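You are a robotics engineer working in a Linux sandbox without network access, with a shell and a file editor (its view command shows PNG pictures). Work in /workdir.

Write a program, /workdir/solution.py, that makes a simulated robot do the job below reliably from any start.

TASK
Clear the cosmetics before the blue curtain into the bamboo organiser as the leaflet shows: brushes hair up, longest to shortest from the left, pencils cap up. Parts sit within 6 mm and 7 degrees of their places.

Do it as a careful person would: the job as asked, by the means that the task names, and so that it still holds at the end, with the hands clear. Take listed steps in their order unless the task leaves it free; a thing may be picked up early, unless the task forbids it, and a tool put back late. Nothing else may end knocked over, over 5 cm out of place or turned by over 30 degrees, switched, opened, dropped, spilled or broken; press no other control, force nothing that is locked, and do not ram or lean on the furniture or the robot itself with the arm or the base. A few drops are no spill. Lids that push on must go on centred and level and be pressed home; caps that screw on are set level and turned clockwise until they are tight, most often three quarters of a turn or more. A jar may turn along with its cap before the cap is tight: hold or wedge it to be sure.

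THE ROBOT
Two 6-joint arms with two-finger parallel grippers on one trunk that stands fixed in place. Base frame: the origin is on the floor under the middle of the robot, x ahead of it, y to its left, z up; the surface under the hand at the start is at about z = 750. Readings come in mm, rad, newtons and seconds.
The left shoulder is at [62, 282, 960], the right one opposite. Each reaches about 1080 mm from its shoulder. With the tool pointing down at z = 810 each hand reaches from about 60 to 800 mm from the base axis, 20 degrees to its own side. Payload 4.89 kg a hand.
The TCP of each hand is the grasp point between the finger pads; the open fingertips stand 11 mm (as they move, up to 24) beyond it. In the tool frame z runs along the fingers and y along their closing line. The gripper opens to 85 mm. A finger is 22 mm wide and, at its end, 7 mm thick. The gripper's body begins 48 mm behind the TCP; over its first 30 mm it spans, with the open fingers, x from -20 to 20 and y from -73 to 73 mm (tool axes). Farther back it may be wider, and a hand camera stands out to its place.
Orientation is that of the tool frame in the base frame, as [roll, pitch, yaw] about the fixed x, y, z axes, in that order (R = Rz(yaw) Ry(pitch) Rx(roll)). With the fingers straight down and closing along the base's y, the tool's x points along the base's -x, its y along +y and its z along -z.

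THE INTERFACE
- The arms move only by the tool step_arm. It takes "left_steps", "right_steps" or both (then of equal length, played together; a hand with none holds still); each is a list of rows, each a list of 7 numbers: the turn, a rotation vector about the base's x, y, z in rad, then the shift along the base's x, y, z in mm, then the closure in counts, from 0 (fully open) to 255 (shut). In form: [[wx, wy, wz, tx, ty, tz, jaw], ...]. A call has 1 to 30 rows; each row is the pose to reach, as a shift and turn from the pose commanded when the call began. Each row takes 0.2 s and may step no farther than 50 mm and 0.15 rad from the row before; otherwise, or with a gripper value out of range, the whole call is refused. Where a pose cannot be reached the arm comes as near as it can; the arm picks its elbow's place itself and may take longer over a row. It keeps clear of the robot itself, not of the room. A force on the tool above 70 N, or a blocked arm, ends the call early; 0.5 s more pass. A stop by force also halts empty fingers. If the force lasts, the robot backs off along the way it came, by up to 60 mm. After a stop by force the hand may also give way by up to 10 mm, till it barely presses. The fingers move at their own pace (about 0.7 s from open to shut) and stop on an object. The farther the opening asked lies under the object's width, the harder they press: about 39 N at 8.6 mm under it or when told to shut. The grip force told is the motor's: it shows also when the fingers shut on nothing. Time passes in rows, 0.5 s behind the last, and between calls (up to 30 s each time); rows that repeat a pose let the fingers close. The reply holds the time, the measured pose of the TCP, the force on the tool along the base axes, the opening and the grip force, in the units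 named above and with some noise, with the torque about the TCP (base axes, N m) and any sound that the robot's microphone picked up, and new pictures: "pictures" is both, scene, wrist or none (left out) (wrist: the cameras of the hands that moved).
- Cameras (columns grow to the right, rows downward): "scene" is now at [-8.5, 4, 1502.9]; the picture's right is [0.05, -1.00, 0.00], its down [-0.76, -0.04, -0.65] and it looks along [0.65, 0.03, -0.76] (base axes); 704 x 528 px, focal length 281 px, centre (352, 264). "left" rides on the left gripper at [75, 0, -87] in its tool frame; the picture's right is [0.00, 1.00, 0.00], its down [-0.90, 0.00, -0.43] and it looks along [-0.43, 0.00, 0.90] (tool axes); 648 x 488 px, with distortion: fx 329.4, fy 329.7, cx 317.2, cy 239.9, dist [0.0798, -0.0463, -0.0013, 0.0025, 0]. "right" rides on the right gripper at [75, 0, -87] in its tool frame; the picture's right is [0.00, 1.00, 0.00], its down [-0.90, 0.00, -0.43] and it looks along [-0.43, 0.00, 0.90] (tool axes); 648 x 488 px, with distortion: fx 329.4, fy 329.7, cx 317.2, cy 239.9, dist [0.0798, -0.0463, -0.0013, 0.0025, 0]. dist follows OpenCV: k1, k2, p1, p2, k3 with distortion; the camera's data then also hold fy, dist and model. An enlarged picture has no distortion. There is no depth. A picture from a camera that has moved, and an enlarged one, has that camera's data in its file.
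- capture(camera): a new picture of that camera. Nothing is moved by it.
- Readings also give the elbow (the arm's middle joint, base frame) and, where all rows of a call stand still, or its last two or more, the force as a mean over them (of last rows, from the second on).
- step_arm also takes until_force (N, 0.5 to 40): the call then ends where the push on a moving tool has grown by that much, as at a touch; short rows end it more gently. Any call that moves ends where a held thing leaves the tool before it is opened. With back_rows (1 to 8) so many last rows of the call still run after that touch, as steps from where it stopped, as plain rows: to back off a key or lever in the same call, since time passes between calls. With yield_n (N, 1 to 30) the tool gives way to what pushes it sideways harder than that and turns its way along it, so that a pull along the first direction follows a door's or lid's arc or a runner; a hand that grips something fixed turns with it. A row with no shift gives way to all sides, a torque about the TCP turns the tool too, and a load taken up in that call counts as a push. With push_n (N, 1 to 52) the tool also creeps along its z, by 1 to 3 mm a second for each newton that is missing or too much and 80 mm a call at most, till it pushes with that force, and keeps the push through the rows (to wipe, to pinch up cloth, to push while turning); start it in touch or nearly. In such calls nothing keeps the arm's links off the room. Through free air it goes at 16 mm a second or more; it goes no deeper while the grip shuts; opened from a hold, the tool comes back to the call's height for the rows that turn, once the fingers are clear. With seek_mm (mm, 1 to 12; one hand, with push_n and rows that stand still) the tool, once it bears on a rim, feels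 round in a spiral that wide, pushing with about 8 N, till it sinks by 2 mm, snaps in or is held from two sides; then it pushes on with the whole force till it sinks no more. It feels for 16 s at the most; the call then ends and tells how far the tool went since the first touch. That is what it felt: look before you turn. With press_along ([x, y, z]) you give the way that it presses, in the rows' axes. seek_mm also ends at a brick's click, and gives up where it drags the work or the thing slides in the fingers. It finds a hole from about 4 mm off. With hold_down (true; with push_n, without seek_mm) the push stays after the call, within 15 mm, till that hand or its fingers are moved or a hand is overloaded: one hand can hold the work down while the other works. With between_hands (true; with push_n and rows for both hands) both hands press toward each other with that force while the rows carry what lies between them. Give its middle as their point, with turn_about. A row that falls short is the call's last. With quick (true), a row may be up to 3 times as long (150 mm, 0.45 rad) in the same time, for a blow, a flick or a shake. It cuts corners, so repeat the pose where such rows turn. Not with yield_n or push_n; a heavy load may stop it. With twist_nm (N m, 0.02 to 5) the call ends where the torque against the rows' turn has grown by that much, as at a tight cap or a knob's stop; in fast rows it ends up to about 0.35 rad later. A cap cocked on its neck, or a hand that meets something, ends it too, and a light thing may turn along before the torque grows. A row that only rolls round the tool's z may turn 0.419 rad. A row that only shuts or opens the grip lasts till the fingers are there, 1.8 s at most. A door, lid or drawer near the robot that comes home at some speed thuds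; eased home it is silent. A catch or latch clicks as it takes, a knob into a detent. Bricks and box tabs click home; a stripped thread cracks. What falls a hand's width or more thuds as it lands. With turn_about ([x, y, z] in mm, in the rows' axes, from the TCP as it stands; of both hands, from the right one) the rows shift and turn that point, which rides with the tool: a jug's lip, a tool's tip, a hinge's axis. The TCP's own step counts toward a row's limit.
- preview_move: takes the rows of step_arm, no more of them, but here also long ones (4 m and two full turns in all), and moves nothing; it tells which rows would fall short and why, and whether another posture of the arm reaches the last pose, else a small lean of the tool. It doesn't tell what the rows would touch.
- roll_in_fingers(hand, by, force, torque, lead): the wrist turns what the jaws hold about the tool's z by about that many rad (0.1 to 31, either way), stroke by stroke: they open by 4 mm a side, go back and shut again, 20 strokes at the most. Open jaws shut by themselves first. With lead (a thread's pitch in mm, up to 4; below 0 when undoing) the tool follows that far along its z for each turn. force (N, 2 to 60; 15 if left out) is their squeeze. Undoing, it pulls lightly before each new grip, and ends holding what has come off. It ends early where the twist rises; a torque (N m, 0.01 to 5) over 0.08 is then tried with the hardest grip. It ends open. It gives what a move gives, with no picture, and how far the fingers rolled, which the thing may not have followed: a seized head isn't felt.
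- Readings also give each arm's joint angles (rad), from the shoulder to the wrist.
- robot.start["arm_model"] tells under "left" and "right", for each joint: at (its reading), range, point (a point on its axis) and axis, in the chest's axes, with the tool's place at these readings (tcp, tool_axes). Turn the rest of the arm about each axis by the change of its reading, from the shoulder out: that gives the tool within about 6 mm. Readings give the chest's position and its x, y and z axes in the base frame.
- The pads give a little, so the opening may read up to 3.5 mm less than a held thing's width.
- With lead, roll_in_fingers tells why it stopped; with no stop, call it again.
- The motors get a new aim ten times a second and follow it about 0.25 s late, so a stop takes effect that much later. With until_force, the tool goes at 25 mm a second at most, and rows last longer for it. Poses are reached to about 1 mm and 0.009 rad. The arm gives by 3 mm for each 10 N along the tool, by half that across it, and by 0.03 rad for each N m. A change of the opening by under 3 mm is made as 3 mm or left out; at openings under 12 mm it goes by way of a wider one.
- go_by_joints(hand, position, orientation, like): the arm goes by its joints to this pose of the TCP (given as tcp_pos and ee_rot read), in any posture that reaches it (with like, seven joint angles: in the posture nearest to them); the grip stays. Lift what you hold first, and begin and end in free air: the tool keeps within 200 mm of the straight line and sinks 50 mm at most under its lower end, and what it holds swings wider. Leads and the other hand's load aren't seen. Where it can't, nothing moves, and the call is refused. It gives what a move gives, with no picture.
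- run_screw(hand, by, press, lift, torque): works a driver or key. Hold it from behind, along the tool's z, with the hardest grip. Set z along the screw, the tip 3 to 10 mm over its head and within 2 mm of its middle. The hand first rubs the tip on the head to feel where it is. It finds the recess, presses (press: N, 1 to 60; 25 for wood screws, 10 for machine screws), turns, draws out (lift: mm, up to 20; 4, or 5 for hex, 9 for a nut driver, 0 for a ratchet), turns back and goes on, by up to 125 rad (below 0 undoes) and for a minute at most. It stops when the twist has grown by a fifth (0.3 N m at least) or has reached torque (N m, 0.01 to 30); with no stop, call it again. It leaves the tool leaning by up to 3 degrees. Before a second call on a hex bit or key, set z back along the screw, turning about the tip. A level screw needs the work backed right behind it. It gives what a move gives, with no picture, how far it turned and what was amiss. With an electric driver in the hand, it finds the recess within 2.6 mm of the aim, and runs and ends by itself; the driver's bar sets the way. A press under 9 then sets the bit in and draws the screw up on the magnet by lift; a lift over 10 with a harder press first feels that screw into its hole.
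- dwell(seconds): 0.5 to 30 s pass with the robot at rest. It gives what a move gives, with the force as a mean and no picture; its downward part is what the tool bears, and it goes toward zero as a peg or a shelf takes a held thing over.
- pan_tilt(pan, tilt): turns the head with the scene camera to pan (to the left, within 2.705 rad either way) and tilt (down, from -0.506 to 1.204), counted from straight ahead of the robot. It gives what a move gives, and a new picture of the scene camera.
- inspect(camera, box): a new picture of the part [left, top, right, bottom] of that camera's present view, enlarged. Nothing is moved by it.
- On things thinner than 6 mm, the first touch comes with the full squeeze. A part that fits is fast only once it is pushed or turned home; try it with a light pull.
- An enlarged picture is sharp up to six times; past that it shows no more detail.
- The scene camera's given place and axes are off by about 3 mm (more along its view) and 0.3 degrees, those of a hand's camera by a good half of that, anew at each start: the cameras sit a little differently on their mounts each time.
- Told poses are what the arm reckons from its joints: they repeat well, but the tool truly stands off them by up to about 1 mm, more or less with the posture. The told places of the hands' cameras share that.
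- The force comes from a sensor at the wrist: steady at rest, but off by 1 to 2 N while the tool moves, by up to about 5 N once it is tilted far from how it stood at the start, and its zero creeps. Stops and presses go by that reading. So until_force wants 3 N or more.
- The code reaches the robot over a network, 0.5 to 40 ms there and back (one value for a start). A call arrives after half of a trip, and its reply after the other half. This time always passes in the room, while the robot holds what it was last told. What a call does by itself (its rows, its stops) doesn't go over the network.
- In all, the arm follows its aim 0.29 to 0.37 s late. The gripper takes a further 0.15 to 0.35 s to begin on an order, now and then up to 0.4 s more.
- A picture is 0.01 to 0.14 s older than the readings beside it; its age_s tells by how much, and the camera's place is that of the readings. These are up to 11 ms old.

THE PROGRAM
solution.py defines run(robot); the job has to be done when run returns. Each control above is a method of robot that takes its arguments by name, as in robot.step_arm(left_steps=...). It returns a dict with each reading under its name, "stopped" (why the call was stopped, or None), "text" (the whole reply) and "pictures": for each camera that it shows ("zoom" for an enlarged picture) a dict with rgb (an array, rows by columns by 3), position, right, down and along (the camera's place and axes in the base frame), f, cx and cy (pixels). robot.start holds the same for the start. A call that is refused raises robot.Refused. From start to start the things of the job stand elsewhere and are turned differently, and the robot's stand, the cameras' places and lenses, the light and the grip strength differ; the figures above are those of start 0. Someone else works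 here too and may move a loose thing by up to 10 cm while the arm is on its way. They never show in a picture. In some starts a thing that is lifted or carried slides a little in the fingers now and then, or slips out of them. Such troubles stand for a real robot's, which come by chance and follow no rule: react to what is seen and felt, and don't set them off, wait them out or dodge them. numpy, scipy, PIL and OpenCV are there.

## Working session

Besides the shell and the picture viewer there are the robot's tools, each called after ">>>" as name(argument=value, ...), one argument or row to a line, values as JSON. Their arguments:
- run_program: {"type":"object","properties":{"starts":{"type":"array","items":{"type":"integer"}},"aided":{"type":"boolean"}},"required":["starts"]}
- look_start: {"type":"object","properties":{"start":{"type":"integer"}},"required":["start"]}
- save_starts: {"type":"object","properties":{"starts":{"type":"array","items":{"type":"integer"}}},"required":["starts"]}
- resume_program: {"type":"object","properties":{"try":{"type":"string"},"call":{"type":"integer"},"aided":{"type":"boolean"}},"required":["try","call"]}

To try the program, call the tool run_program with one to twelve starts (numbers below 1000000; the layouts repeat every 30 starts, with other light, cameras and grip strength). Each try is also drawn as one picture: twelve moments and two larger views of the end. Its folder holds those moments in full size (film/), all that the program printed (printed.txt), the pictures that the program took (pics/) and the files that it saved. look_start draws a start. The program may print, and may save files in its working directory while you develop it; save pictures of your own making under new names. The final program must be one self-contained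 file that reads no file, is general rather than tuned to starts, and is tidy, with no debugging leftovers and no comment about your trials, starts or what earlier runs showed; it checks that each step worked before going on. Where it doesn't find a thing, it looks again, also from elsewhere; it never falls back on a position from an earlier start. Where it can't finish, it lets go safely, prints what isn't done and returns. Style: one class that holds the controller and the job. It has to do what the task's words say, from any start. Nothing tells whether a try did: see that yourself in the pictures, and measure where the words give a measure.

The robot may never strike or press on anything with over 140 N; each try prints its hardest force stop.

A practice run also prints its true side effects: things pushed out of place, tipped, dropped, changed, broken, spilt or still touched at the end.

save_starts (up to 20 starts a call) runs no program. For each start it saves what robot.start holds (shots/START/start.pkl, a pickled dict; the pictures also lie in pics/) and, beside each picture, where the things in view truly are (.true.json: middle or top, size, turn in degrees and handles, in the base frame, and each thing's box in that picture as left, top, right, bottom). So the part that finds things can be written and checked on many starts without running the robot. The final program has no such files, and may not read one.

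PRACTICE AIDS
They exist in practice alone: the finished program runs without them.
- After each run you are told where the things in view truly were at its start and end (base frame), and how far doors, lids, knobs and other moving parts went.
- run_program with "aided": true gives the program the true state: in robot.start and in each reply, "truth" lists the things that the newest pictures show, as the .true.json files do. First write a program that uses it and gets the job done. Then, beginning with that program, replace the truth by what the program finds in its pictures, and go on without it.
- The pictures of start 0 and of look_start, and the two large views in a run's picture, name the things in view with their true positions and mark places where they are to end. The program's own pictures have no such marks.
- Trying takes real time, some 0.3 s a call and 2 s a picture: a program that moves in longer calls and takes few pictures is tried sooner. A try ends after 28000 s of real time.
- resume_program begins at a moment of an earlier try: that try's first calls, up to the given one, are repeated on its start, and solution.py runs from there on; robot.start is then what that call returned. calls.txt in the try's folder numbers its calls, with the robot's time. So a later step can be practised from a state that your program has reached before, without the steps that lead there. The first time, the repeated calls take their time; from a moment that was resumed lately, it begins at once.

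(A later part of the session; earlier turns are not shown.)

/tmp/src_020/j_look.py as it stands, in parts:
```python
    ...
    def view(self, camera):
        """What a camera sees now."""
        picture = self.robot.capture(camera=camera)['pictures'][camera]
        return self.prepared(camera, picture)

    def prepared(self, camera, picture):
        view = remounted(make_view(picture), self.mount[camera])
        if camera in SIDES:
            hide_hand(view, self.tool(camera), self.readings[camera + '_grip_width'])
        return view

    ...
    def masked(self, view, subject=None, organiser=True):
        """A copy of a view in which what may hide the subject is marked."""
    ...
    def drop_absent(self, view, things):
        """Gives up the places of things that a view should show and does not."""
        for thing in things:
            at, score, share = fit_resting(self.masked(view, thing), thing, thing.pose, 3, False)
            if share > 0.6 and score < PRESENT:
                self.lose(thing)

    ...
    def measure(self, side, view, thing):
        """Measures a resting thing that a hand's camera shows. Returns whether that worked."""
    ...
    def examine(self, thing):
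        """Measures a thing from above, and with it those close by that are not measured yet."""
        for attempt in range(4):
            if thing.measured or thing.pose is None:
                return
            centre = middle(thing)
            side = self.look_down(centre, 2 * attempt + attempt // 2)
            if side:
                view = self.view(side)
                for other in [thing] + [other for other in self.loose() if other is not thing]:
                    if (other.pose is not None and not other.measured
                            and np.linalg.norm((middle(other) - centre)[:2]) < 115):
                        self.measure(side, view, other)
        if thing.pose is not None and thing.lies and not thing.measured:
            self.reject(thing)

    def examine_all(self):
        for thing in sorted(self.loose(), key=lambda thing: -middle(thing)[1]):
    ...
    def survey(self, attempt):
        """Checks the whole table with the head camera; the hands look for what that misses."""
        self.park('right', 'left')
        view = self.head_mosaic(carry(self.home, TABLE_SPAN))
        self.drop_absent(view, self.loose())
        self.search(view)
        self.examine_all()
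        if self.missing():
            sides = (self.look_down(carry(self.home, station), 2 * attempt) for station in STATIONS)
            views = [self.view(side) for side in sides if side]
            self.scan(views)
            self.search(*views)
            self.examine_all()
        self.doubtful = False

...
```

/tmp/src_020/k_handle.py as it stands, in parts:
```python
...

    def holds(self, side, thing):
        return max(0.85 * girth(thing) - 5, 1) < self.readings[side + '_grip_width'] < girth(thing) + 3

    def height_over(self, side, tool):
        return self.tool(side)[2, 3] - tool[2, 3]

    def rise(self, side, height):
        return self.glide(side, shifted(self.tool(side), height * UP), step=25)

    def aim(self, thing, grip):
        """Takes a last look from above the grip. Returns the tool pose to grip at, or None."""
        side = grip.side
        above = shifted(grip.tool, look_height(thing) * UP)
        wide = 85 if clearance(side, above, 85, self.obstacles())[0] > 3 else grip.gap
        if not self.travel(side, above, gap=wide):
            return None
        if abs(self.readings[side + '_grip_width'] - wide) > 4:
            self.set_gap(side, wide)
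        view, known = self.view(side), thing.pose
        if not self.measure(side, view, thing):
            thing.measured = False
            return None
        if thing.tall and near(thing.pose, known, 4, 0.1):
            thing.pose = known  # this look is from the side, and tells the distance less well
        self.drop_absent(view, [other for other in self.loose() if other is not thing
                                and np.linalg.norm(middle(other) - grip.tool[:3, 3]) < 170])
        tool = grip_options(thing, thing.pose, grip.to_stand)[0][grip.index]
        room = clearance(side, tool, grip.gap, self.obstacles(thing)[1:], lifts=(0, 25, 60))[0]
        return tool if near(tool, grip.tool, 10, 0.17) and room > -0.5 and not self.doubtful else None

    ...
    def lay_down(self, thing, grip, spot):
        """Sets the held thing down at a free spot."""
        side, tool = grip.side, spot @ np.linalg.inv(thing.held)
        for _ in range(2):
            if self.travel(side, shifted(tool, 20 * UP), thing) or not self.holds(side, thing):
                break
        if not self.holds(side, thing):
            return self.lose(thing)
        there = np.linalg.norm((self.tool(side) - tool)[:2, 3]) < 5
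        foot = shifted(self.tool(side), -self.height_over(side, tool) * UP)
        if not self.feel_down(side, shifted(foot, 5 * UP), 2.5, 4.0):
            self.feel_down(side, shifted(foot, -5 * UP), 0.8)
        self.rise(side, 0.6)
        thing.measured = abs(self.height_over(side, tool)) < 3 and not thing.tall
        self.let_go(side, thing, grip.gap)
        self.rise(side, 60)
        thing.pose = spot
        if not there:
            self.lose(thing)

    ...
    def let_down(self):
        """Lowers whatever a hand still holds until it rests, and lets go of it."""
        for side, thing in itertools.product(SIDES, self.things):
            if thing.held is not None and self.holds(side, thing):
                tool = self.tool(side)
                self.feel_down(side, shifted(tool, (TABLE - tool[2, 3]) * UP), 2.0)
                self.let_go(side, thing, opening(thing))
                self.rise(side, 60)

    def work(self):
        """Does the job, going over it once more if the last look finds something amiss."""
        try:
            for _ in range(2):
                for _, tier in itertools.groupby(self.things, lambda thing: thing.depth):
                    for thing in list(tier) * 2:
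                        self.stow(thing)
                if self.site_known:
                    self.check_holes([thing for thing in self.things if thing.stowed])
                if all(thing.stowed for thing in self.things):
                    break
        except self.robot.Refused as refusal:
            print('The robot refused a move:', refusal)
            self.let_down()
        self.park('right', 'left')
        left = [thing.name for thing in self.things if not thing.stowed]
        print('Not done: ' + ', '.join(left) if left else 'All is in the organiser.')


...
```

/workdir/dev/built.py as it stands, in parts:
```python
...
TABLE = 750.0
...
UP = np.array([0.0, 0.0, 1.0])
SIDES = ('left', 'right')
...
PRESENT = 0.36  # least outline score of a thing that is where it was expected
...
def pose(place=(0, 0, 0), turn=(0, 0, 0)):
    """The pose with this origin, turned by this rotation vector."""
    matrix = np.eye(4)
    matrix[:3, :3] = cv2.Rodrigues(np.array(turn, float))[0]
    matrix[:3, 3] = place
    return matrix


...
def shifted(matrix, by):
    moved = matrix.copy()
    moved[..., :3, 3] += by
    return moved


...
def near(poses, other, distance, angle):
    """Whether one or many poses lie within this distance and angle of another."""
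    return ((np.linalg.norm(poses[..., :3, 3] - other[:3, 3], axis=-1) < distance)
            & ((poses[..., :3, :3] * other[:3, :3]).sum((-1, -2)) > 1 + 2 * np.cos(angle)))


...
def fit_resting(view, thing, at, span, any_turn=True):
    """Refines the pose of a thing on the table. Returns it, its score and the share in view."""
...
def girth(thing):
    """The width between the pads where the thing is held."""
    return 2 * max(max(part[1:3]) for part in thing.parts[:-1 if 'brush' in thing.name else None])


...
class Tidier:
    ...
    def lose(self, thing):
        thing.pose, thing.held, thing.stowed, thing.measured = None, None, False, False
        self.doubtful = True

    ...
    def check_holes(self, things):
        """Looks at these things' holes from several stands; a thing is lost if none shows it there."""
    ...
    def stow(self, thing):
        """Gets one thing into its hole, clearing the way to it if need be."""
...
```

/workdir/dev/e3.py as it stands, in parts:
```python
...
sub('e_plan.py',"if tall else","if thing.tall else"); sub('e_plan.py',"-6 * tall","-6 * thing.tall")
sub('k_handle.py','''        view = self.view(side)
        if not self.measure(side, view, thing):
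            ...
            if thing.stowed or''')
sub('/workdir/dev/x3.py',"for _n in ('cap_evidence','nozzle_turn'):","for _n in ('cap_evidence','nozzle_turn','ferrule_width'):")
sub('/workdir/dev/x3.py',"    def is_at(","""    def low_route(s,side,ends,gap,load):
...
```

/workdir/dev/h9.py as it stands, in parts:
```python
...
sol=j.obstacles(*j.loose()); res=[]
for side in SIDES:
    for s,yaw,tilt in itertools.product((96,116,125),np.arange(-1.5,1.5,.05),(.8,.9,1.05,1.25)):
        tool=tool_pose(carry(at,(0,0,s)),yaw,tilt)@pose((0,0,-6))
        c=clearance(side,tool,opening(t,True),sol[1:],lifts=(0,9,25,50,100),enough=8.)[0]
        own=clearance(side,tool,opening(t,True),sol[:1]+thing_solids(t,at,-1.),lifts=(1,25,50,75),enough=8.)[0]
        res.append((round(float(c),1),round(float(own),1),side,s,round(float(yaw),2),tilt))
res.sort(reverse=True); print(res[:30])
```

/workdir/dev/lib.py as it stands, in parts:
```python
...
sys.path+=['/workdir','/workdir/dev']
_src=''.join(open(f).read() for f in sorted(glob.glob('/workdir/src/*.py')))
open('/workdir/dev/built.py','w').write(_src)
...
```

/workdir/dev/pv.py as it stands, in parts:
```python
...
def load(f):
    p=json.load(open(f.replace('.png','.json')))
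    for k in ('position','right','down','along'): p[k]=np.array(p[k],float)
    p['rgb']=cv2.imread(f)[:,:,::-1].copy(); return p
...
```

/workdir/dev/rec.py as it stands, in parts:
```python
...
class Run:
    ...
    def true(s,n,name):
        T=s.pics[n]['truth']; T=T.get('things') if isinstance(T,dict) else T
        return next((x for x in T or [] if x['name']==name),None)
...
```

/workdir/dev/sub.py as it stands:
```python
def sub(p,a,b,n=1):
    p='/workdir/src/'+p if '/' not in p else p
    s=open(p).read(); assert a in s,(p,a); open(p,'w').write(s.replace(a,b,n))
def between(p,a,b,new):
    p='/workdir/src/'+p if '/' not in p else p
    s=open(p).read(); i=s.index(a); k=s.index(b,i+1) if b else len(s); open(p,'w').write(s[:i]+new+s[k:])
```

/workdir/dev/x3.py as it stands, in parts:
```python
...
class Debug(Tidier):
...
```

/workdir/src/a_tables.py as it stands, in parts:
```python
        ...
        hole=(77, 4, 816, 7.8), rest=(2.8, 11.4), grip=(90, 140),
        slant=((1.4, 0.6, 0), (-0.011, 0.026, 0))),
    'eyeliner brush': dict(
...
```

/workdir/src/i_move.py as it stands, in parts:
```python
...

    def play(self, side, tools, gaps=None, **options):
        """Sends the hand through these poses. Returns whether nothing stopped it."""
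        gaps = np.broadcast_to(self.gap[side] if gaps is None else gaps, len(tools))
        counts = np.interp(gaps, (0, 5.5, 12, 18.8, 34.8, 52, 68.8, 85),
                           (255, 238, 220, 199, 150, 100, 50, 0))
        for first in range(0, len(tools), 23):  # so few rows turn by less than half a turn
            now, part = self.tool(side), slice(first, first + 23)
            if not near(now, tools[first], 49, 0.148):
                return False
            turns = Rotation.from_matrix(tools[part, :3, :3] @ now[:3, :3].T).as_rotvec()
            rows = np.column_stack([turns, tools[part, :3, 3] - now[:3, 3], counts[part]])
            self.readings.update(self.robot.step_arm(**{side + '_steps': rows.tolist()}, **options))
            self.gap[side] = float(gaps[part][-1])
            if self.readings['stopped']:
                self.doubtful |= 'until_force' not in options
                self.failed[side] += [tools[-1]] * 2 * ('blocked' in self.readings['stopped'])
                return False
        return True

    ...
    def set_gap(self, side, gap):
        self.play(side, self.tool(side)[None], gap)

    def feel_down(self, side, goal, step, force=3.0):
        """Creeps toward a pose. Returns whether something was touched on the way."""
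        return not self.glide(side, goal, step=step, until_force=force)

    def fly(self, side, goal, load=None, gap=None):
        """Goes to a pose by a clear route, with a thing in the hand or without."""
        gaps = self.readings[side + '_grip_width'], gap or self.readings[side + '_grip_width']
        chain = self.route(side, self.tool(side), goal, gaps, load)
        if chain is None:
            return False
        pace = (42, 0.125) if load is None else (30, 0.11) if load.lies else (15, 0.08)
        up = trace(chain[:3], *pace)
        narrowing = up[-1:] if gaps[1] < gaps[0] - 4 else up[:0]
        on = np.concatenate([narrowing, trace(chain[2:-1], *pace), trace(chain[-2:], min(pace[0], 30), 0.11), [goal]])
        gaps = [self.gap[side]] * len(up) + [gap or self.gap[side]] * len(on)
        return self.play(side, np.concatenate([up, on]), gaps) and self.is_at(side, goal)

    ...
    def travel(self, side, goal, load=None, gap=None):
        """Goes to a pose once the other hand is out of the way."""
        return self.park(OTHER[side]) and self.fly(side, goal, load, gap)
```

```bash
cd /workdir; cat > /tmp/e2.py <<'E'
import sys; sys.path.append('/workdir/dev')
from sub import *
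between('k_handle.py','''        view, known = self.view(side), thing.pose
''','''        self.drop_absent(view''','''        view = self.view(side)
        if thing.tall and thing.measured:  # this look is from the side: it can only confirm the place
            at, score, _ = fit_resting(self.masked(view, thing), thing, thing.pose, 8, False)
            thing.measured = score > PRESENT and near(at, thing.pose, 5, 0.1)
        else:
            thing.measured = self.measure(side, view, thing)
        if not thing.measured:
            return None
''')
between('k_handle.py','''    def holds(self''','''    def height_over''','''    def holds(self, side, thing):
        """Whether the fingers are shut on the part of the thing that they are meant to hold."""
        return max(0.85 * girth(thing) - 5, 1) < self.width(side) < girth(thing) + 3

    def is_empty(self, side):
        """Whether the fingers shut on nothing."""
        self.set_gap(side, 0)
        return self.width(side) < 1

''')
between('k_handle.py','''        side, tool = grip.side, spot @ np.linalg.inv(thing.held)
''','''        foot = shifted(''','''        side, held, there = grip.side, thing.held, False
        for _ in range(4):
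            if not self.holds(side, thing):
                if self.is_empty(side):
                    return self.lose(thing)
                if thing.held is held:  # it has slid down and hangs by a thinner part
                    sag = thing.length - thing.grip[0] + 20
                    thing.held, there = held @ pose((0, 0, -sag)), False
                    self.rise(side, sag)
            there = there or self.travel(side, shifted(spot @ np.linalg.inv(thing.held), 20 * UP), thing)
        tool = spot @ np.linalg.inv(held)
''')
between('k_handle.py','''        for side, thing in itertools.product(SIDES, self.things):
''','''    def work(self''','''        for side in SIDES:
            if self.gap[side] == 0 and not self.is_empty(side):
                self.feel_down(side, shifted(self.tool(side), (TABLE - self.tool(side)[2, 3]) * UP), 2.0)
                self.set_gap(side, min(self.width(side) + 14, 85))
                self.rise(side, 60)

''')
sub('i_move.py','''    def play(self''','''    def width(self, side):
        """The measured opening of a hand."""
        return self.readings[side + '_grip_width']

    def play(self''')
import glob
for f in glob.glob('/workdir/src/*.py'):
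    s=open(f).read()
    s=s.replace("self.readings[side + '_grip_width']","self.width(side)").replace("self.readings[camera + '_grip_width']","self.width(camera)").replace('''opening of a hand."""
        return self.width(side)''','''opening of a hand."""
        return self.readings[side + '_grip_width']''')
    open(f,'w').write(s)
E
python3 /tmp/e2.py; grep -n "width(" src/i_move.py src/k_handle.py src/j_look.py; cat dev/q1.py; for s in 80 81 83 84 86 89 90 93 94 99 102 105; do grep -h "RELEASE powder" runs/020_start$s/log.txt runs/020_start${s}_*/log.txt 2>/dev/null| head -1; python3 dev/q1.py $(ls -d runs/020_start$s runs/020_start${s}_* 2>/dev/null | head -1) | grep "powder brush"; done
```

```text
src/i_move.py:10:    def width(self, side):
src/i_move.py:53:        gaps = self.width(side), gap or self.width(side)
src/k_handle.py:6:        return max(0.85 * girth(thing) - 5, 1) < self.width(side) < girth(thing) + 3
src/k_handle.py:11:        return self.width(side) < 1
src/k_handle.py:26:        if abs(self.width(side) - wide) > 4:
src/k_handle.py:168:                self.set_gap(side, min(self.width(side) + 14, 85))
src/j_look.py:12:            hide_hand(view, self.tool(camera), self.width(camera))
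src/j_look.py:149:        width = ferrule_width(view, thing, at)
from rec import *
R=Run(sys.argv[1]); o=np.array(truth(int(R.dir.split('start')[1])%30)['bamboo organiser']['centre'][:2])
for name,spec in THINGS.items():
    last=None; out=[]
    for n,r in R.pics.items():
        x=R.true(n,name)
        if x and r['things'][name][2]:
            k=(tuple(np.round(x['centre'][:2]-o-spec['hole'][:2],1).tolist()),x['centre'][2],x['tilt'],x['yaw'])
            if k!=last: out.append(f'{n}:{k}'); last=k
    if out: print(name,*out)
  85  116.5    RELEASE powder brush foot [-0.1 -0.2 -1. ] lean [-0.2  0.1]
powder brush 87:((6.0, 1.0), 847.0, 4, -180.0) 107:((6.0, 1.0), 847.0, 4, 180.0)
  95  138.5    RELEASE powder brush foot [-0.3 -0.   0.3] lean [0.1 0. ]
powder brush 97:((5.0, 3.0), 847.0, 4, 180.0) 363:((6.0, 3.0), 847.0, 4, 180.0)
  78  114.6    RELEASE powder brush foot [-1.  -0.3 -1.4] lean [0.1 0.2]
powder brush 80:((6.0, 1.0), 847.0, 4, -180.0)
  92  136.9    RELEASE powder brush foot [ 0.1 -0.4  0.1] lean [0.1 0.1]
powder brush 94:((5.0, 1.0), 847.0, 3, 179.0) 251:((5.0, 1.0), 847.0, 3, 180.0)
  95  139.6    RELEASE powder brush foot [0.2 0.5 0.4] lean [-0.3 -0.2]
powder brush 97:((5.0, 1.0), 847.0, 2, 180.0)
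  93  140.1    RELEASE powder brush foot [ 0.4 -0.1  1.1] lean [-0.4 -0. ]
powder brush 95:((5.0, 1.0), 847.0, 2, -179.0)
  81  116.1    RELEASE powder brush foot [-0.7  0.7  0.1] lean [ 0.2 -0.4]
powder brush 83:((5.0, 1.0), 847.0, 3, 180.0)
  79  118.3    RELEASE powder brush foot [-0.1 -0.6  0.6] lean [0.1 0.3]
powder brush 81:((6.0, 3.0), 847.0, 4, 180.0)
  95  144.8    RELEASE powder brush foot [-0.5  0.2 -0.3] lean [0.2 0.2]
powder brush 97:((5.0, 2.0), 847.0, 3, -180.0) 367:((5.0, 2.0), 847.0, 3, 180.0)
  82  121.7    RELEASE powder brush foot [-0.1 -0.4 -0.3] lean [0.1 0.2]
powder brush 84:((5.0, 1.0), 847.0, 3, 180.0)
  80  110.1    RELEASE powder brush foot [-0.7 -0.2  1.3] lean [-0.   0.1]
powder brush 82:((4.0, 3.0), 847.0, 3, 180.0)
  92  123.9    RELEASE powder brush foot [-0.1 -0.3 -0.3] lean [0.1 0.3]
powder brush 94:((4.0, 2.0), 847.0, 2, -180.0) 320:((4.0, 2.0), 847.0, 3, -180.0)
```

```bash
cd /workdir; export OMP_NUM_THREADS=1 OPENBLAS_NUM_THREADS=1; for d in runs/018_* runs/019_*; do echo $d $(grep -h "RELEASE powder" $d/log.txt | tail -1 | cut -c24-) $(python3 dev/q1.py $d 2>/dev/null | grep "powder brush" | awk -F: '{print $NF}'); done; ls runs | head -40
```

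```text
runs/018_start0 powder brush foot [ 4.8 0.2 -0.5] lean [-0.1 -0. ] ((3.0, 0.0), 847.0, 0, -180.0)
runs/018_start1 powder brush foot [ 0.3 -0.2 3.1] lean [-0.2 -0. ] ((7.0, -3.0), 846.0, 10, -179.0)
runs/018_start13 powder brush foot [-0.2 -0.9 -0.2] lean [0. 0.2] ((-7.0, -2.0), 847.0, 7, 180.0)
runs/018_start16 powder brush foot [ 0.1 -0. -1.3] lean [ 0. -0.] ((-6.0, -3.0), 847.0, 7, -180.0)
runs/018_start19 powder brush foot [ 2.9 -0.4 -0.1] lean [-0.2 0.3] ((-8.0, 3.0), 846.0, 8, -179.0)
runs/018_start22 powder brush foot [2.1 0. 2.6] lean [ 0. -0.1] ((-8.0, -3.0), 846.0, 9, 180.0)
runs/018_start25 powder brush foot [4.5 2. 2.5] lean [-0.3 -0.2] ((5.0, 0.0), 847.0, 3, -160.0)
runs/018_start27 powder brush foot [ 0.4 0.7 -0.7] lean [-0. -0.1] ((6.0, -3.0), 847.0, 6, -165.0)
runs/018_start28 powder brush foot [ 2.3 -0.1 -0.1] lean [ 0. -0.1] ((4.0, -3.0), 847.0, 7, -179.0)
runs/018_start3 powder brush foot [-2.3 -0. 0.1] lean [-0. 0.4] ((-5.0, 3.0), 847.0, 4, -180.0)
runs/018_start5 powder brush foot [ 0.1 -0.3 2.9] lean [-0.4 -0. ] ((-6.0, -1.0), 847.0, 4, -180.0)
runs/018_start9 powder brush foot [-2. -0.1 3. ] lean [-0.3 -0.1] ((2.0, 19.0), 847.0, 7, 173.0)
runs/019_start62 powder brush foot [ 0.4 -0.2 -2.1] lean [-0.2 -0. ] ((6.0, 2.0), 847.0, 4, -180.0)
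runs/019_start64 powder brush foot [-0. -0.5 0.4] lean [-0.2 0.2] ((4.0, 3.0), 847.0, 3, 180.0)
runs/019_start66 powder brush foot [-0.3 -0.3 -7.2] lean [-0.1 -0.2] ((6.0, 2.0), 847.0, 5, -180.0)
runs/019_start67 powder brush foot [-0.3 0.2 1.1] lean [-0. -0.] ((5.0, 2.0), 847.0, 3, -180.0)
runs/019_start68 powder brush foot [-0.1 0.3 -0.5] lean [-0. 0.] ((5.0, 1.0), 847.0, 3, 180.0)
runs/019_start70 powder brush foot [ 0. -0.5 0.6] lean [-0. 0.] ((5.0, 2.0), 847.0, 3, 180.0)
runs/019_start71 powder brush foot [ 0.2 0.1 -0.3] lean [-0.1 -0.1] ((5.0, 1.0), 847.0, 3, 180.0)
runs/019_start72 powder brush foot [-0.2 0.1 2. ] lean [-0. -0.2] ((4.0, 2.0), 847.0, 2, -180.0)
runs/019_start74 powder brush foot [-0.2 0.1 -0.1] lean [0.2 0.1] ((6.0, 1.0), 847.0, 4, -180.0)
runs/019_start75 powder brush foot [ 0.6 -0.6 0.7] lean [-0.3 0.4] ((4.0, 4.0), 847.0, 3, -180.0)
runs/019_start77 powder brush foot [-0.9 1.3 -0.5] lean [ 0.3 -0.4] ((3.0, -7.0), 847.0, 7, -180.0)
runs/019_start78 powder brush foot [-0.3 0.1 -0.3] lean [-0.1 0.1] ((5.0, 0.0), 847.0, 3, 180.0)
002_start1
004_start1
005_start1
006_start1
007_start1
008_start1
009_start0
009_start1
009_start10
009_start13
009_start18
009_start2
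009_start22
009_start27
009_start28
009_start3
009_start5
009_start7
010_start1
011_start0
012_start0
013_start0
014_start32
015_start30
015_start34
015_start35
015_start36
015_start38
015_start39
015_start41
015_start44
015_start47
015_start50
015_start57
015_start58
016_start0
017_start0
018_start0
018_start1
018_start13
```

```bash
cd /workdir; sed -i 's/slant=((1.4, 0.6, 0), (-0.011, 0.026, 0)))/slant=((2.5, 1.0, 0), (-0.011, 0.026, 0)))/' src/a_tables.py; cat dev/x4.py | head -20; cat > dev/x5.py <<'E'
def _work(s):
    s.stow(s.things[0]); s.check_holes(s.things[:1])
Debug.work=_work
E
dev/build.sh dev/x3.py dev/x5.py
```

```text
import pickle
def run(robot):
    j=Tidier(robot); j.park('right','left'); out=[]
    def pre(side,states):
        tools=to_tools(np.array(states,float)); now=j.tool(side)
        turns=Rotation.from_matrix(tools[:,:3,:3]@now[:3,:3].T).as_rotvec()
        rows=np.column_stack([turns,tools[:,:3,3]-now[:3,3],np.zeros(len(tools))])
        try: r=robot.preview_move(**{side+'_steps':rows.tolist()})['text']
        except robot.Refused as e: r='REFUSED '+str(e)
        out.append((side,np.array(states),r))
    for side,sg in (('left',1),('right',-1)):
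      for x,y,z in ((530,40,850),(600,300,900),(600,-200,850),(500,-300,1000),(700,-100,1000),(420,100,800),(430,300,1000))[:7 if sg>0 else 2]:
        y*=sg; o=np.arctan2(y-420*sg,x-60)
        for tilt in (-.6,-.3,0,.5,.8,1.05,1.25):
            for d in (1,-1):
                pre(side,[(x,y,z,o,0,0),(x,y,z,o,tilt,0)]+[(x,y,z,o+d*k*.125,tilt,0) for k in range(1,29)])
      for x in (380,450,520,600,700,800)[::1 if sg>0 else 3]:
        for z in (780,1000):
```

>>> run_program(
  starts=[80,81,83,93,77,66,62,74],
  aided=true,
)

```text
start 80: the program ran to its end; ended at 120 s after 89 calls; force stops 0; side effects: none; picture: runs/021_start80/film.png
truly, at the start (base frame, mm): bamboo organiser middle [562.0, 365.0, 783.0], turned -90.0 degrees; face cream jar middle [696.0, -70.0, 770.0], turned -70.0 degrees; cleansing balm jar middle [698.0, -144.0, 767.0], turned -90.0 degrees; face powder jar middle [676.0, -216.0, 769.0], turned -100.0 degrees; foundation bottle middle [692.0, -18.0, 777.0], turned -84.0 degrees; toner bottle middle [719.0, -374.0, 827.0], turned -53.0 degrees; lotion pump bottle middle [569.0, -383.0, 822.0], turned 158.0 degrees; lip balm middle [599.0, 35.0, 757.0], turned -174.0 degrees; eyeliner pen middle [567.0, -169.0, 754.0], turned -18.0 degrees; eyebrow pencil middle [665.0, 161.0, 755.0], turned 82.0 degrees; lip liner middle [553.0, -12.0, 754.0], turned -176.0 degrees; powder brush middle [618.0, -101.0, 757.0], turned 120.0 degrees; eyeliner brush middle [604.0, 83.0, 753.0], turned -37.0 degrees; eyebrow brush middle [649.0, 19.0, 756.0], turned -85.0 degrees; blush brush middle [664.0, -274.0, 757.0], turned 165.0 degrees; lip brush middle [554.0, -285.0, 753.0], turned 153.0 degrees
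truly, at the end (base frame, mm): bamboo organiser middle [562.0, 365.0, 783.0], turned -90.0 degrees; face cream jar middle [696.0, -70.0, 770.0], turned -70.0 degrees; cleansing balm jar middle [698.0, -144.0, 767.0], turned -90.0 degrees; face powder jar middle [676.0, -216.0, 769.0], turned -100.0 degrees; foundation bottle middle [692.0, -18.0, 777.0], turned -84.0 degrees; toner bottle middle [719.0, -374.0, 827.0], turned -53.0 degrees; lotion pump bottle middle [569.0, -383.0, 822.0], turned 158.0 degrees; lip balm middle [599.0, 35.0, 757.0], turned -174.0 degrees; eyeliner pen middle [567.0, -169.0, 754.0], turned -18.0 degrees; eyebrow pencil middle [665.0, 161.0, 755.0], turned 82.0 degrees; lip liner middle [553.0, -12.0, 754.0], turned -176.0 degrees; powder brush middle [644.0, 371.0, 847.0], turned 180.0 degrees; eyeliner brush middle [604.0, 83.0, 753.0], turned -37.0 degrees; eyebrow brush middle [649.0, 19.0, 756.0], turned -85.0 degrees; blush brush middle [664.0, -274.0, 757.0], turned 165.0 degrees; lip brush middle [554.0, -285.0, 753.0], turned 153.0 degrees
t 120 calls 89

start 81: the program ran to its end; ended at 142 s after 99 calls; force stops 0; side effects: none; picture: runs/021_start81/film.png
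truly, at the start (base frame, mm): bamboo organiser middle [662.0, 365.0, 783.0], turned -90.0 degrees; face cream jar middle [807.0, -84.0, 770.0], turned -70.0 degrees; cleansing balm jar middle [640.0, -394.0, 767.0], turned 31.0 degrees; face powder jar middle [783.0, -216.0, 769.0], turned -94.0 degrees; foundation bottle middle [792.0, -18.0, 777.0], turned -84.0 degrees; toner bottle middle [825.0, -433.0, 827.0], turned -54.0 degrees; lotion pump bottle middle [831.0, -339.0, 822.0], turned -90.0 degrees; lip balm middle [699.0, 35.0, 757.0], turned -174.0 degrees; eyeliner pen middle [623.0, -146.0, 754.0], turned -20.0 degrees; eyebrow pencil middle [768.0, 162.0, 755.0], turned 65.0 degrees; lip liner middle [602.0, -11.0, 754.0], turned -178.0 degrees; powder brush middle [702.0, -105.0, 757.0], turned 113.0 degrees; eyeliner brush middle [704.0, 83.0, 753.0], turned -37.0 degrees; eyebrow brush middle [749.0, 19.0, 756.0], turned -85.0 degrees; blush brush middle [781.0, -279.0, 757.0], turned 160.0 degrees; lip brush middle [689.0, -277.0, 753.0], turned 147.0 degrees
truly, at the end (base frame, mm): bamboo organiser middle [662.0, 365.0, 783.0], turned -90.0 degrees; face cream jar middle [807.0, -84.0, 770.0], turned -70.0 degrees; cleansing balm jar middle [640.0, -394.0, 767.0], turned 31.0 degrees; face powder jar middle [783.0, -216.0, 769.0], turned -94.0 degrees; foundation bottle middle [792.0, -18.0, 777.0], turned -84.0 degrees; toner bottle middle [825.0, -433.0, 827.0], turned -54.0 degrees; lotion pump bottle middle [831.0, -339.0, 822.0], turned -90.0 degrees; lip balm middle [699.0, 35.0, 757.0], turned -174.0 degrees; eyeliner pen middle [623.0, -146.0, 754.0], turned -20.0 degrees; eyebrow pencil middle [768.0, 162.0, 755.0], turned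 65.0 degrees; lip liner middle [602.0, -11.0, 754.0], turned -178.0 degrees; powder brush middle [744.0, 372.0, 847.0], turned 180.0 degrees; eyeliner brush middle [704.0, 83.0, 753.0], turned -37.0 degrees; eyebrow brush middle [749.0, 19.0, 756.0], turned -85.0 degrees; blush brush middle [781.0, -279.0, 757.0], turned 160.0 degrees; lip brush middle [689.0, -277.0, 753.0], turned 147.0 degrees
t 142 calls 99

start 83: the program ran to its end; ended at 118 s after 82 calls; force stops 0; side effects: none; picture: runs/021_start83/film.png
truly, at the start (base frame, mm): bamboo organiser middle [662.0, 365.0, 783.0], turned -90.0 degrees; face cream jar middle [796.0, -70.0, 770.0], turned -70.0 degrees; cleansing balm jar middle [798.0, -144.0, 767.0], turned -90.0 degrees; face powder jar middle [776.0, -216.0, 769.0], turned -100.0 degrees; foundation bottle middle [792.0, -18.0, 777.0], turned -84.0 degrees; toner bottle middle [759.0, -419.0, 827.0], turned -64.0 degrees; lotion pump bottle middle [623.0, -365.0, 822.0], turned 118.0 degrees; lip balm middle [617.0, 71.0, 757.0], turned -150.0 degrees; eyeliner pen middle [611.0, -170.0, 754.0], turned -25.0 degrees; eyebrow pencil middle [732.0, 162.0, 755.0], turned 58.0 degrees; lip liner middle [658.0, -6.0, 754.0], turned -178.0 degrees; powder brush middle [677.0, -108.0, 757.0], turned 104.0 degrees; eyeliner brush middle [704.0, 83.0, 753.0], turned -37.0 degrees; eyebrow brush middle [749.0, 19.0, 756.0], turned -85.0 degrees; blush brush middle [778.0, -311.0, 757.0], turned -179.0 degrees; lip brush middle [631.0, -264.0, 753.0], turned 150.0 degrees
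truly, at the end (base frame, mm): bamboo organiser middle [662.0, 365.0, 783.0], turned -90.0 degrees; face cream jar middle [796.0, -70.0, 770.0], turned -70.0 degrees; cleansing balm jar middle [798.0, -144.0, 767.0], turned -90.0 degrees; face powder jar middle [776.0, -216.0, 769.0], turned -100.0 degrees; foundation bottle middle [792.0, -18.0, 777.0], turned -84.0 degrees; toner bottle middle [759.0, -419.0, 827.0], turned -64.0 degrees; lotion pump bottle middle [623.0, -365.0, 822.0], turned 118.0 degrees; lip balm middle [617.0, 71.0, 757.0], turned -150.0 degrees; eyeliner pen middle [611.0, -170.0, 754.0], turned -25.0 degrees; eyebrow pencil middle [732.0, 162.0, 755.0], turned 58.0 degrees; lip liner middle [658.0, -6.0, 754.0], turned -178.0 degrees; powder brush middle [744.0, 370.0, 847.0], turned 180.0 degrees; eyeliner brush middle [704.0, 83.0, 753.0], turned -37.0 degrees; eyebrow brush middle [749.0, 19.0, 756.0], turned -85.0 degrees; blush brush middle [778.0, -311.0, 757.0], turned -179.0 degrees; lip brush middle [631.0, -264.0, 753.0], turned 150.0 degrees
t 118 calls 82

start 93: the program ran to its end; ended at 122 s after 83 calls; force stops 0; side effects: none; picture: runs/021_start93/film.png
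truly, at the start (base frame, mm): bamboo organiser middle [651.0, 418.0, 783.0], turned -90.0 degrees; face cream jar middle [796.0, -20.0, 770.0], turned -70.0 degrees; cleansing balm jar middle [798.0, -94.0, 767.0], turned -90.0 degrees; face powder jar middle [626.0, -340.0, 769.0], turned -46.0 degrees; foundation bottle middle [792.0, 32.0, 777.0], turned -84.0 degrees; toner bottle middle [830.0, -376.0, 827.0], turned 156.0 degrees; lotion pump bottle middle [831.0, -289.0, 822.0], turned -90.0 degrees; lip balm middle [699.0, 85.0, 757.0], turned -174.0 degrees; eyeliner pen middle [606.0, -56.0, 754.0], turned -24.0 degrees; eyebrow pencil middle [732.0, 212.0, 755.0], turned 58.0 degrees; lip liner middle [650.0, 41.0, 754.0], turned -180.0 degrees; powder brush middle [698.0, -55.0, 757.0], turned 122.0 degrees; eyeliner brush middle [704.0, 133.0, 753.0], turned -37.0 degrees; eyebrow brush middle [749.0, 69.0, 756.0], turned -85.0 degrees; blush brush middle [742.0, -197.0, 757.0], turned 158.0 degrees; lip brush middle [676.0, -216.0, 753.0], turned 169.0 degrees
truly, at the end (base frame, mm): bamboo organiser middle [651.0, 418.0, 783.0], turned -90.0 degrees; face cream jar middle [796.0, -20.0, 770.0], turned -70.0 degrees; cleansing balm jar middle [798.0, -94.0, 767.0], turned -90.0 degrees; face powder jar middle [626.0, -340.0, 769.0], turned -46.0 degrees; foundation bottle middle [792.0, 32.0, 777.0], turned -84.0 degrees; toner bottle middle [830.0, -376.0, 827.0], turned 156.0 degrees; lotion pump bottle middle [831.0, -289.0, 822.0], turned -90.0 degrees; lip balm middle [699.0, 85.0, 757.0], turned -174.0 degrees; eyeliner pen middle [606.0, -56.0, 754.0], turned -24.0 degrees; eyebrow pencil middle [732.0, 212.0, 755.0], turned 58.0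 degrees; lip liner middle [650.0, 41.0, 754.0], turned -180.0 degrees; powder brush middle [733.0, 423.0, 847.0], turned 179.0 degrees; eyeliner brush middle [704.0, 133.0, 753.0], turned -37.0 degrees; eyebrow brush middle [749.0, 69.0, 756.0], turned -85.0 degrees; blush brush middle [742.0, -197.0, 757.0], turned 158.0 degrees; lip brush middle [676.0, -216.0, 753.0], turned 169.0 degrees
t 122 calls 83

start 77: the program ran to its end; ended at 122 s after 86 calls; force stops 0; side effects: none; picture: runs/021_start77/film.png
truly, at the start (base frame, mm): bamboo organiser middle [662.0, 465.0, 783.0], turned -90.0 degrees; face cream jar middle [796.0, 30.0, 770.0], turned -70.0 degrees; cleansing balm jar middle [798.0, -44.0, 767.0], turned -90.0 degrees; face powder jar middle [776.0, -116.0, 769.0], turned -100.0 degrees; foundation bottle middle [792.0, 82.0, 777.0], turned -84.0 degrees; toner bottle middle [699.0, -269.0, 827.0], turned 27.0 degrees; lotion pump bottle middle [821.0, -286.0, 822.0], turned -74.0 degrees; lip balm middle [699.0, 135.0, 757.0], turned -174.0 degrees; eyeliner pen middle [601.0, -20.0, 754.0], turned -38.0 degrees; eyebrow pencil middle [745.0, 264.0, 755.0], turned 63.0 degrees; lip liner middle [671.0, 90.0, 754.0], turned -173.0 degrees; powder brush middle [687.0, -20.0, 757.0], turned 113.0 degrees; eyeliner brush middle [704.0, 183.0, 753.0], turned -37.0 degrees; eyebrow brush middle [749.0, 119.0, 756.0], turned -85.0 degrees; blush brush middle [781.0, -179.0, 757.0], turned 160.0 degrees; lip brush middle [704.0, -174.0, 753.0], turned 161.0 degrees
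truly, at the end (base frame, mm): bamboo organiser middle [662.0, 465.0, 783.0], turned -90.0 degrees; face cream jar middle [796.0, 30.0, 770.0], turned -70.0 degrees; cleansing balm jar middle [798.0, -44.0, 767.0], turned -90.0 degrees; face powder jar middle [776.0, -116.0, 769.0], turned -100.0 degrees; foundation bottle middle [792.0, 82.0, 777.0], turned -84.0 degrees; toner bottle middle [699.0, -269.0, 827.0], turned 27.0 degrees; lotion pump bottle middle [821.0, -286.0, 822.0], turned -74.0 degrees; lip balm middle [699.0, 135.0, 757.0], turned -174.0 degrees; eyeliner pen middle [601.0, -20.0, 754.0], turned -38.0 degrees; eyebrow pencil middle [745.0, 264.0, 755.0], turned 63.0 degrees; lip liner middle [671.0, 90.0, 754.0], turned -173.0 degrees; powder brush middle [743.0, 472.0, 847.0], turned 180.0 degrees; eyeliner brush middle [704.0, 183.0, 753.0], turned -37.0 degrees; eyebrow brush middle [749.0, 119.0, 756.0], turned -85.0 degrees; blush brush middle [781.0, -179.0, 757.0], turned 160.0 degrees; lip brush middle [704.0, -174.0, 753.0], turned 161.0 degrees
t 122 calls 86

start 66: the program ran to its end; ended at 152 s after 105 calls; force stops 0; side effects: none; picture: runs/021_start66/film.png
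truly, at the start (base frame, mm): bamboo organiser middle [712.0, 415.0, 783.0], turned -90.0 degrees; face cream jar middle [846.0, -20.0, 770.0], turned -70.0 degrees; cleansing balm jar middle [848.0, -94.0, 767.0], turned -90.0 degrees; face powder jar middle [826.0, -166.0, 769.0], turned -100.0 degrees; foundation bottle middle [842.0, 32.0, 777.0], turned -84.0 degrees; toner bottle middle [818.0, -329.0, 827.0], turned 110.0 degrees; lotion pump bottle middle [690.0, -311.0, 822.0], turned 72.0 degrees; lip balm middle [653.0, 169.0, 757.0], turned -159.0 degrees; eyeliner pen middle [659.0, -122.0, 754.0], turned -25.0 degrees; eyebrow pencil middle [851.0, 229.0, 755.0], turned 86.0 degrees; lip liner middle [685.0, 41.0, 754.0], turned 179.0 degrees; powder brush middle [739.0, -75.0, 757.0], turned 113.0 degrees; eyeliner brush middle [754.0, 133.0, 753.0], turned -37.0 degrees; eyebrow brush middle [799.0, 69.0, 756.0], turned -85.0 degrees; blush brush middle [831.0, -229.0, 757.0], turned 160.0 degrees; lip brush middle [761.0, -226.0, 753.0], turned 153.0 degrees
truly, at the end (base frame, mm): bamboo organiser middle [712.0, 415.0, 783.0], turned -90.0 degrees; face cream jar middle [846.0, -20.0, 770.0], turned -70.0 degrees; cleansing balm jar middle [848.0, -94.0, 767.0], turned -90.0 degrees; face powder jar middle [826.0, -166.0, 769.0], turned -100.0 degrees; foundation bottle middle [842.0, 32.0, 777.0], turned -84.0 degrees; toner bottle middle [818.0, -329.0, 827.0], turned 110.0 degrees; lotion pump bottle middle [690.0, -311.0, 822.0], turned 72.0 degrees; lip balm middle [653.0, 169.0, 757.0], turned -159.0 degrees; eyeliner pen middle [659.0, -122.0, 754.0], turned -25.0 degrees; lip liner middle [685.0, 41.0, 754.0], turned 179.0 degrees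; powder brush middle [794.0, 421.0, 847.0], turned 180.0 degrees; eyeliner brush middle [754.0, 133.0, 753.0], turned -37.0 degrees; eyebrow brush middle [799.0, 69.0, 756.0], turned -85.0 degrees; blush brush middle [831.0, -229.0, 757.0], turned 160.0 degrees; lip brush middle [761.0, -226.0, 753.0], turned 153.0 degrees; eyeshadow brush middle [839.0, 140.0, 755.0], turned 175.0 degrees
t 152 calls 105

start 62: the program ran to its end; ended at 162 s after 101 calls; force stops 0; side effects: none; picture: runs/021_start62/film.png
truly, at the start (base frame, mm): bamboo organiser middle [712.0, 265.0, 783.0], turned -90.0 degrees; face cream jar middle [635.0, 5.0, 770.0], turned 2.0 degrees; cleansing balm jar middle [848.0, -243.0, 767.0], turned -90.0 degrees; face powder jar middle [826.0, -316.0, 769.0], turned -100.0 degrees; foundation bottle middle [886.0, -140.0, 777.0], turned 129.0 degrees; toner bottle middle [728.0, -468.0, 827.0], turned -78.0 degrees; lotion pump bottle middle [881.0, -470.0, 822.0], turned 85.0 degrees; lip balm middle [749.0, -65.0, 757.0], turned -174.0 degrees; eyeliner pen middle [655.0, -225.0, 754.0], turned -56.0 degrees; eyebrow pencil middle [802.0, 63.0, 755.0], turned 64.0 degrees; lip liner middle [721.0, -110.0, 754.0], turned -173.0 degrees; powder brush middle [747.0, -200.0, 757.0], turned 122.0 degrees; eyeliner brush middle [754.0, -17.0, 753.0], turned -37.0 degrees; eyebrow brush middle [799.0, -81.0, 756.0], turned -85.0 degrees; blush brush middle [831.0, -378.0, 757.0], turned 160.0 degrees; lip brush middle [706.0, -362.0, 753.0], turned 141.0 degrees
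truly, at the end (base frame, mm): bamboo organiser middle [712.0, 265.0, 783.0], turned -90.0 degrees; face cream jar middle [635.0, 5.0, 770.0], turned 2.0 degrees; cleansing balm jar middle [848.0, -243.0, 767.0], turned -90.0 degrees; face powder jar middle [826.0, -316.0, 769.0], turned -100.0 degrees; foundation bottle middle [886.0, -140.0, 777.0], turned 129.0 degrees; toner bottle middle [728.0, -468.0, 827.0], turned -78.0 degrees; lotion pump bottle middle [881.0, -470.0, 822.0], turned 85.0 degrees; lip balm middle [749.0, -65.0, 757.0], turned -174.0 degrees; eyeliner pen middle [655.0, -225.0, 754.0], turned -56.0 degrees; eyebrow pencil middle [802.0, 63.0, 755.0], turned 64.0 degrees; lip liner middle [721.0, -110.0, 754.0], turned -173.0 degrees; powder brush middle [793.0, 272.0, 847.0], turned 180.0 degrees; eyeliner brush middle [754.0, -17.0, 753.0], turned -37.0 degrees; eyebrow brush middle [799.0, -81.0, 756.0], turned -85.0 degrees; blush brush middle [831.0, -378.0, 757.0], turned 160.0 degrees; lip brush middle [706.0, -362.0, 753.0], turned 141.0 degrees
t 162 calls 101

start 74: the program ran to its end; ended at 143 s after 99 calls; force stops 0; side effects: none; picture: runs/021_start74/film.png
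truly, at the start (base frame, mm): bamboo organiser middle [612.0, 315.0, 783.0], turned -90.0 degrees; face cream jar middle [745.0, -120.0, 770.0], turned -70.0 degrees; cleansing balm jar middle [748.0, -194.0, 767.0], turned -90.0 degrees; face powder jar middle [726.0, -266.0, 769.0], turned -100.0 degrees; foundation bottle middle [742.0, -68.0, 777.0], turned -84.0 degrees; toner bottle middle [777.0, -412.0, 827.0], turned -102.0 degrees; lotion pump bottle middle [548.0, -447.0, 822.0], turned 10.0 degrees; lip balm middle [565.0, 16.0, 757.0], turned -176.0 degrees; eyeliner pen middle [565.0, -155.0, 754.0], turned -30.0 degrees; eyebrow pencil middle [704.0, 116.0, 755.0], turned 83.0 degrees; lip liner middle [621.0, -60.0, 754.0], turned -173.0 degrees; powder brush middle [668.0, -151.0, 757.0], turned 120.0 degrees; eyeliner brush middle [654.0, 33.0, 753.0], turned -43.0 degrees; eyebrow brush middle [699.0, -31.0, 756.0], turned -85.0 degrees; blush brush middle [731.0, -329.0, 757.0], turned 160.0 degrees; lip brush middle [637.0, -320.0, 753.0], turned 162.0 degrees
truly, at the end (base frame, mm): bamboo organiser middle [612.0, 315.0, 783.0], turned -90.0 degrees; face cream jar middle [745.0, -120.0, 770.0], turned -70.0 degrees; cleansing balm jar middle [748.0, -194.0, 767.0], turned -90.0 degrees; face powder jar middle [726.0, -266.0, 769.0], turned -100.0 degrees; foundation bottle middle [742.0, -68.0, 777.0], turned -84.0 degrees; toner bottle middle [777.0, -412.0, 827.0], turned -102.0 degrees; lotion pump bottle middle [548.0, -447.0, 822.0], turned 10.0 degrees; lip balm middle [565.0, 16.0, 757.0], turned -176.0 degrees; eyeliner pen middle [565.0, -155.0, 754.0], turned -30.0 degrees; eyebrow pencil middle [704.0, 116.0, 755.0],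 turned 83.0 degrees; lip liner middle [621.0, -60.0, 754.0], turned -173.0 degrees; powder brush middle [694.0, 321.0, 847.0], turned -180.0 degrees; eyeliner brush middle [654.0, 33.0, 753.0], turned -43.0 degrees; eyebrow brush middle [699.0, -31.0, 756.0], turned -85.0 degrees; blush brush middle [731.0, -329.0, 757.0], turned 160.0 degrees; lip brush middle [637.0, -320.0, 753.0], turned 162.0 degrees
t 143 calls 99
```

```bash
cd /workdir; export OMP_NUM_THREADS=1 OPENBLAS_NUM_THREADS=1; for d in runs/021_*; do echo $d $(grep -h "RELEASE powder" $d/log.txt | tail -1 | cut -c24-) $(python3 dev/q1.py $d 2>/dev/null | grep "powder brush" | awk -F: '{print $NF}'); done; grep -B8 -A3 "RELEASE powder" runs/021_start80/log.txt | cut -c1-150; ls shots/0; python3 - <<'E'
import json,glob
for f in glob.glob('/workdir/shots/20/**/*.true.json',recursive=True)[:1]:
    T=json.load(open(f)); T=T.get('things',T) if isinstance(T,dict) else T
    print([x for x in T if x['name'] in('powder brush','bamboo organiser')])
E
```

```text
runs/021_start62 powder brush foot [ 0.1 -0.7 -0.1] lean [-0.2 0.2] ((4.0, 3.0), 847.0, 2, 180.0)
runs/021_start66 powder brush foot [-0.3 -0.7 1. ] lean [-0.1 0. ] ((5.0, 2.0), 847.0, 2, 180.0)
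runs/021_start74 powder brush foot [-0.4 0.7 0. ] lean [-0. -0.3] ((5.0, 2.0), 847.0, 2, -180.0)
runs/021_start77 powder brush foot [-0.2 -0.4 -0.9] lean [0.1 0.2] ((4.0, 3.0), 847.0, 3, 180.0)
runs/021_start80 powder brush foot [-0.4 -1. 1.9] lean [0.1 0.3] ((5.0, 2.0), 847.0, 3, 180.0)
runs/021_start81 powder brush foot [-0.3 -0.8 0.9] lean [-0.1 0.2] ((5.0, 3.0), 847.0, 3, 180.0)
runs/021_start83 powder brush foot [-0.5 0.5 0.3] lean [-0.1 -0.1] ((5.0, 1.0), 847.0, 2, 180.0)
runs/021_start93 powder brush foot [-0.5 -0.1 1.3] lean [0.1 0. ] ((5.0, 1.0), 847.0, 2, 179.0)
  75   93.3    stop stopped in row 7 (left hand): the force on the tool changed by as much [] [ 621.3 -105.1  776.8] [-1.3 -0.2  0.3] 23.1
  75   93.3    feel (0.8,) True left to go [ 0.  -0.1  3.6] F [-1.3 -0.2  0.3]
  77   95.6 GRASP powder brush True w 12.0 85.3
  80  104.2    organiser [-0.4  0.   0. ] yaw -0.2 sup 0.93 [561.6 365.9   0. ]
  82  109.2    feel (1.2, 4.0) False left to go [ 0.   0.2 -0.8] F [-1.5  0.6  0.6]
  83  112.2    feel (4.0, 7.0) False left to go [ 0.2 -0.6  0.6] F [-1.5  0.5  0.3]
  84  114.5    stop stopped in row 9 (left hand): the force on the tool changed by as much [] [624.  371.6 857. ] [-1.9  0.   0.6] 12.0
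  84  114.5    feel (0.8, 3.0) True left to go [-0.2 -0.5  9.9] F [-1.9  0.   0.6]
  85  115.8    RELEASE powder brush foot [-0.4 -1.   1.9] lean [0.1 0.3]
  85  115.8 INSERT powder brush True w 19.5 85.3
  87  117.2    fit_leaning powder brush () d [-0.  -0.6 -0. ] score 0.67 share 1.00 true-est [-0.  -0.9 -1. ] tilt 3 yaw 180.0
  87  117.2 WITHDRAW powder brush None w 19.5 85.3
pics
start.pkl
[{'name': 'bamboo organiser', 'centre': [562.0, 365.0, 783.0], 'size': [340.0, 200.0, 66.0], 'yaw': -90.0, 'tilt': 0, 'foot_top_z': [750.0, 816.0], 'box': [197, 246, 312, 306]}, {'name': 'powder brush', 'centre': [618.0, -101.0, 757.0], 'size': [21.0, 21.0, 182.0], 'yaw': 120.0, 'tilt': 87, 'foot_top_z': [742.0, 771.0], 'box': [369, 261, 414, 282]}]
```

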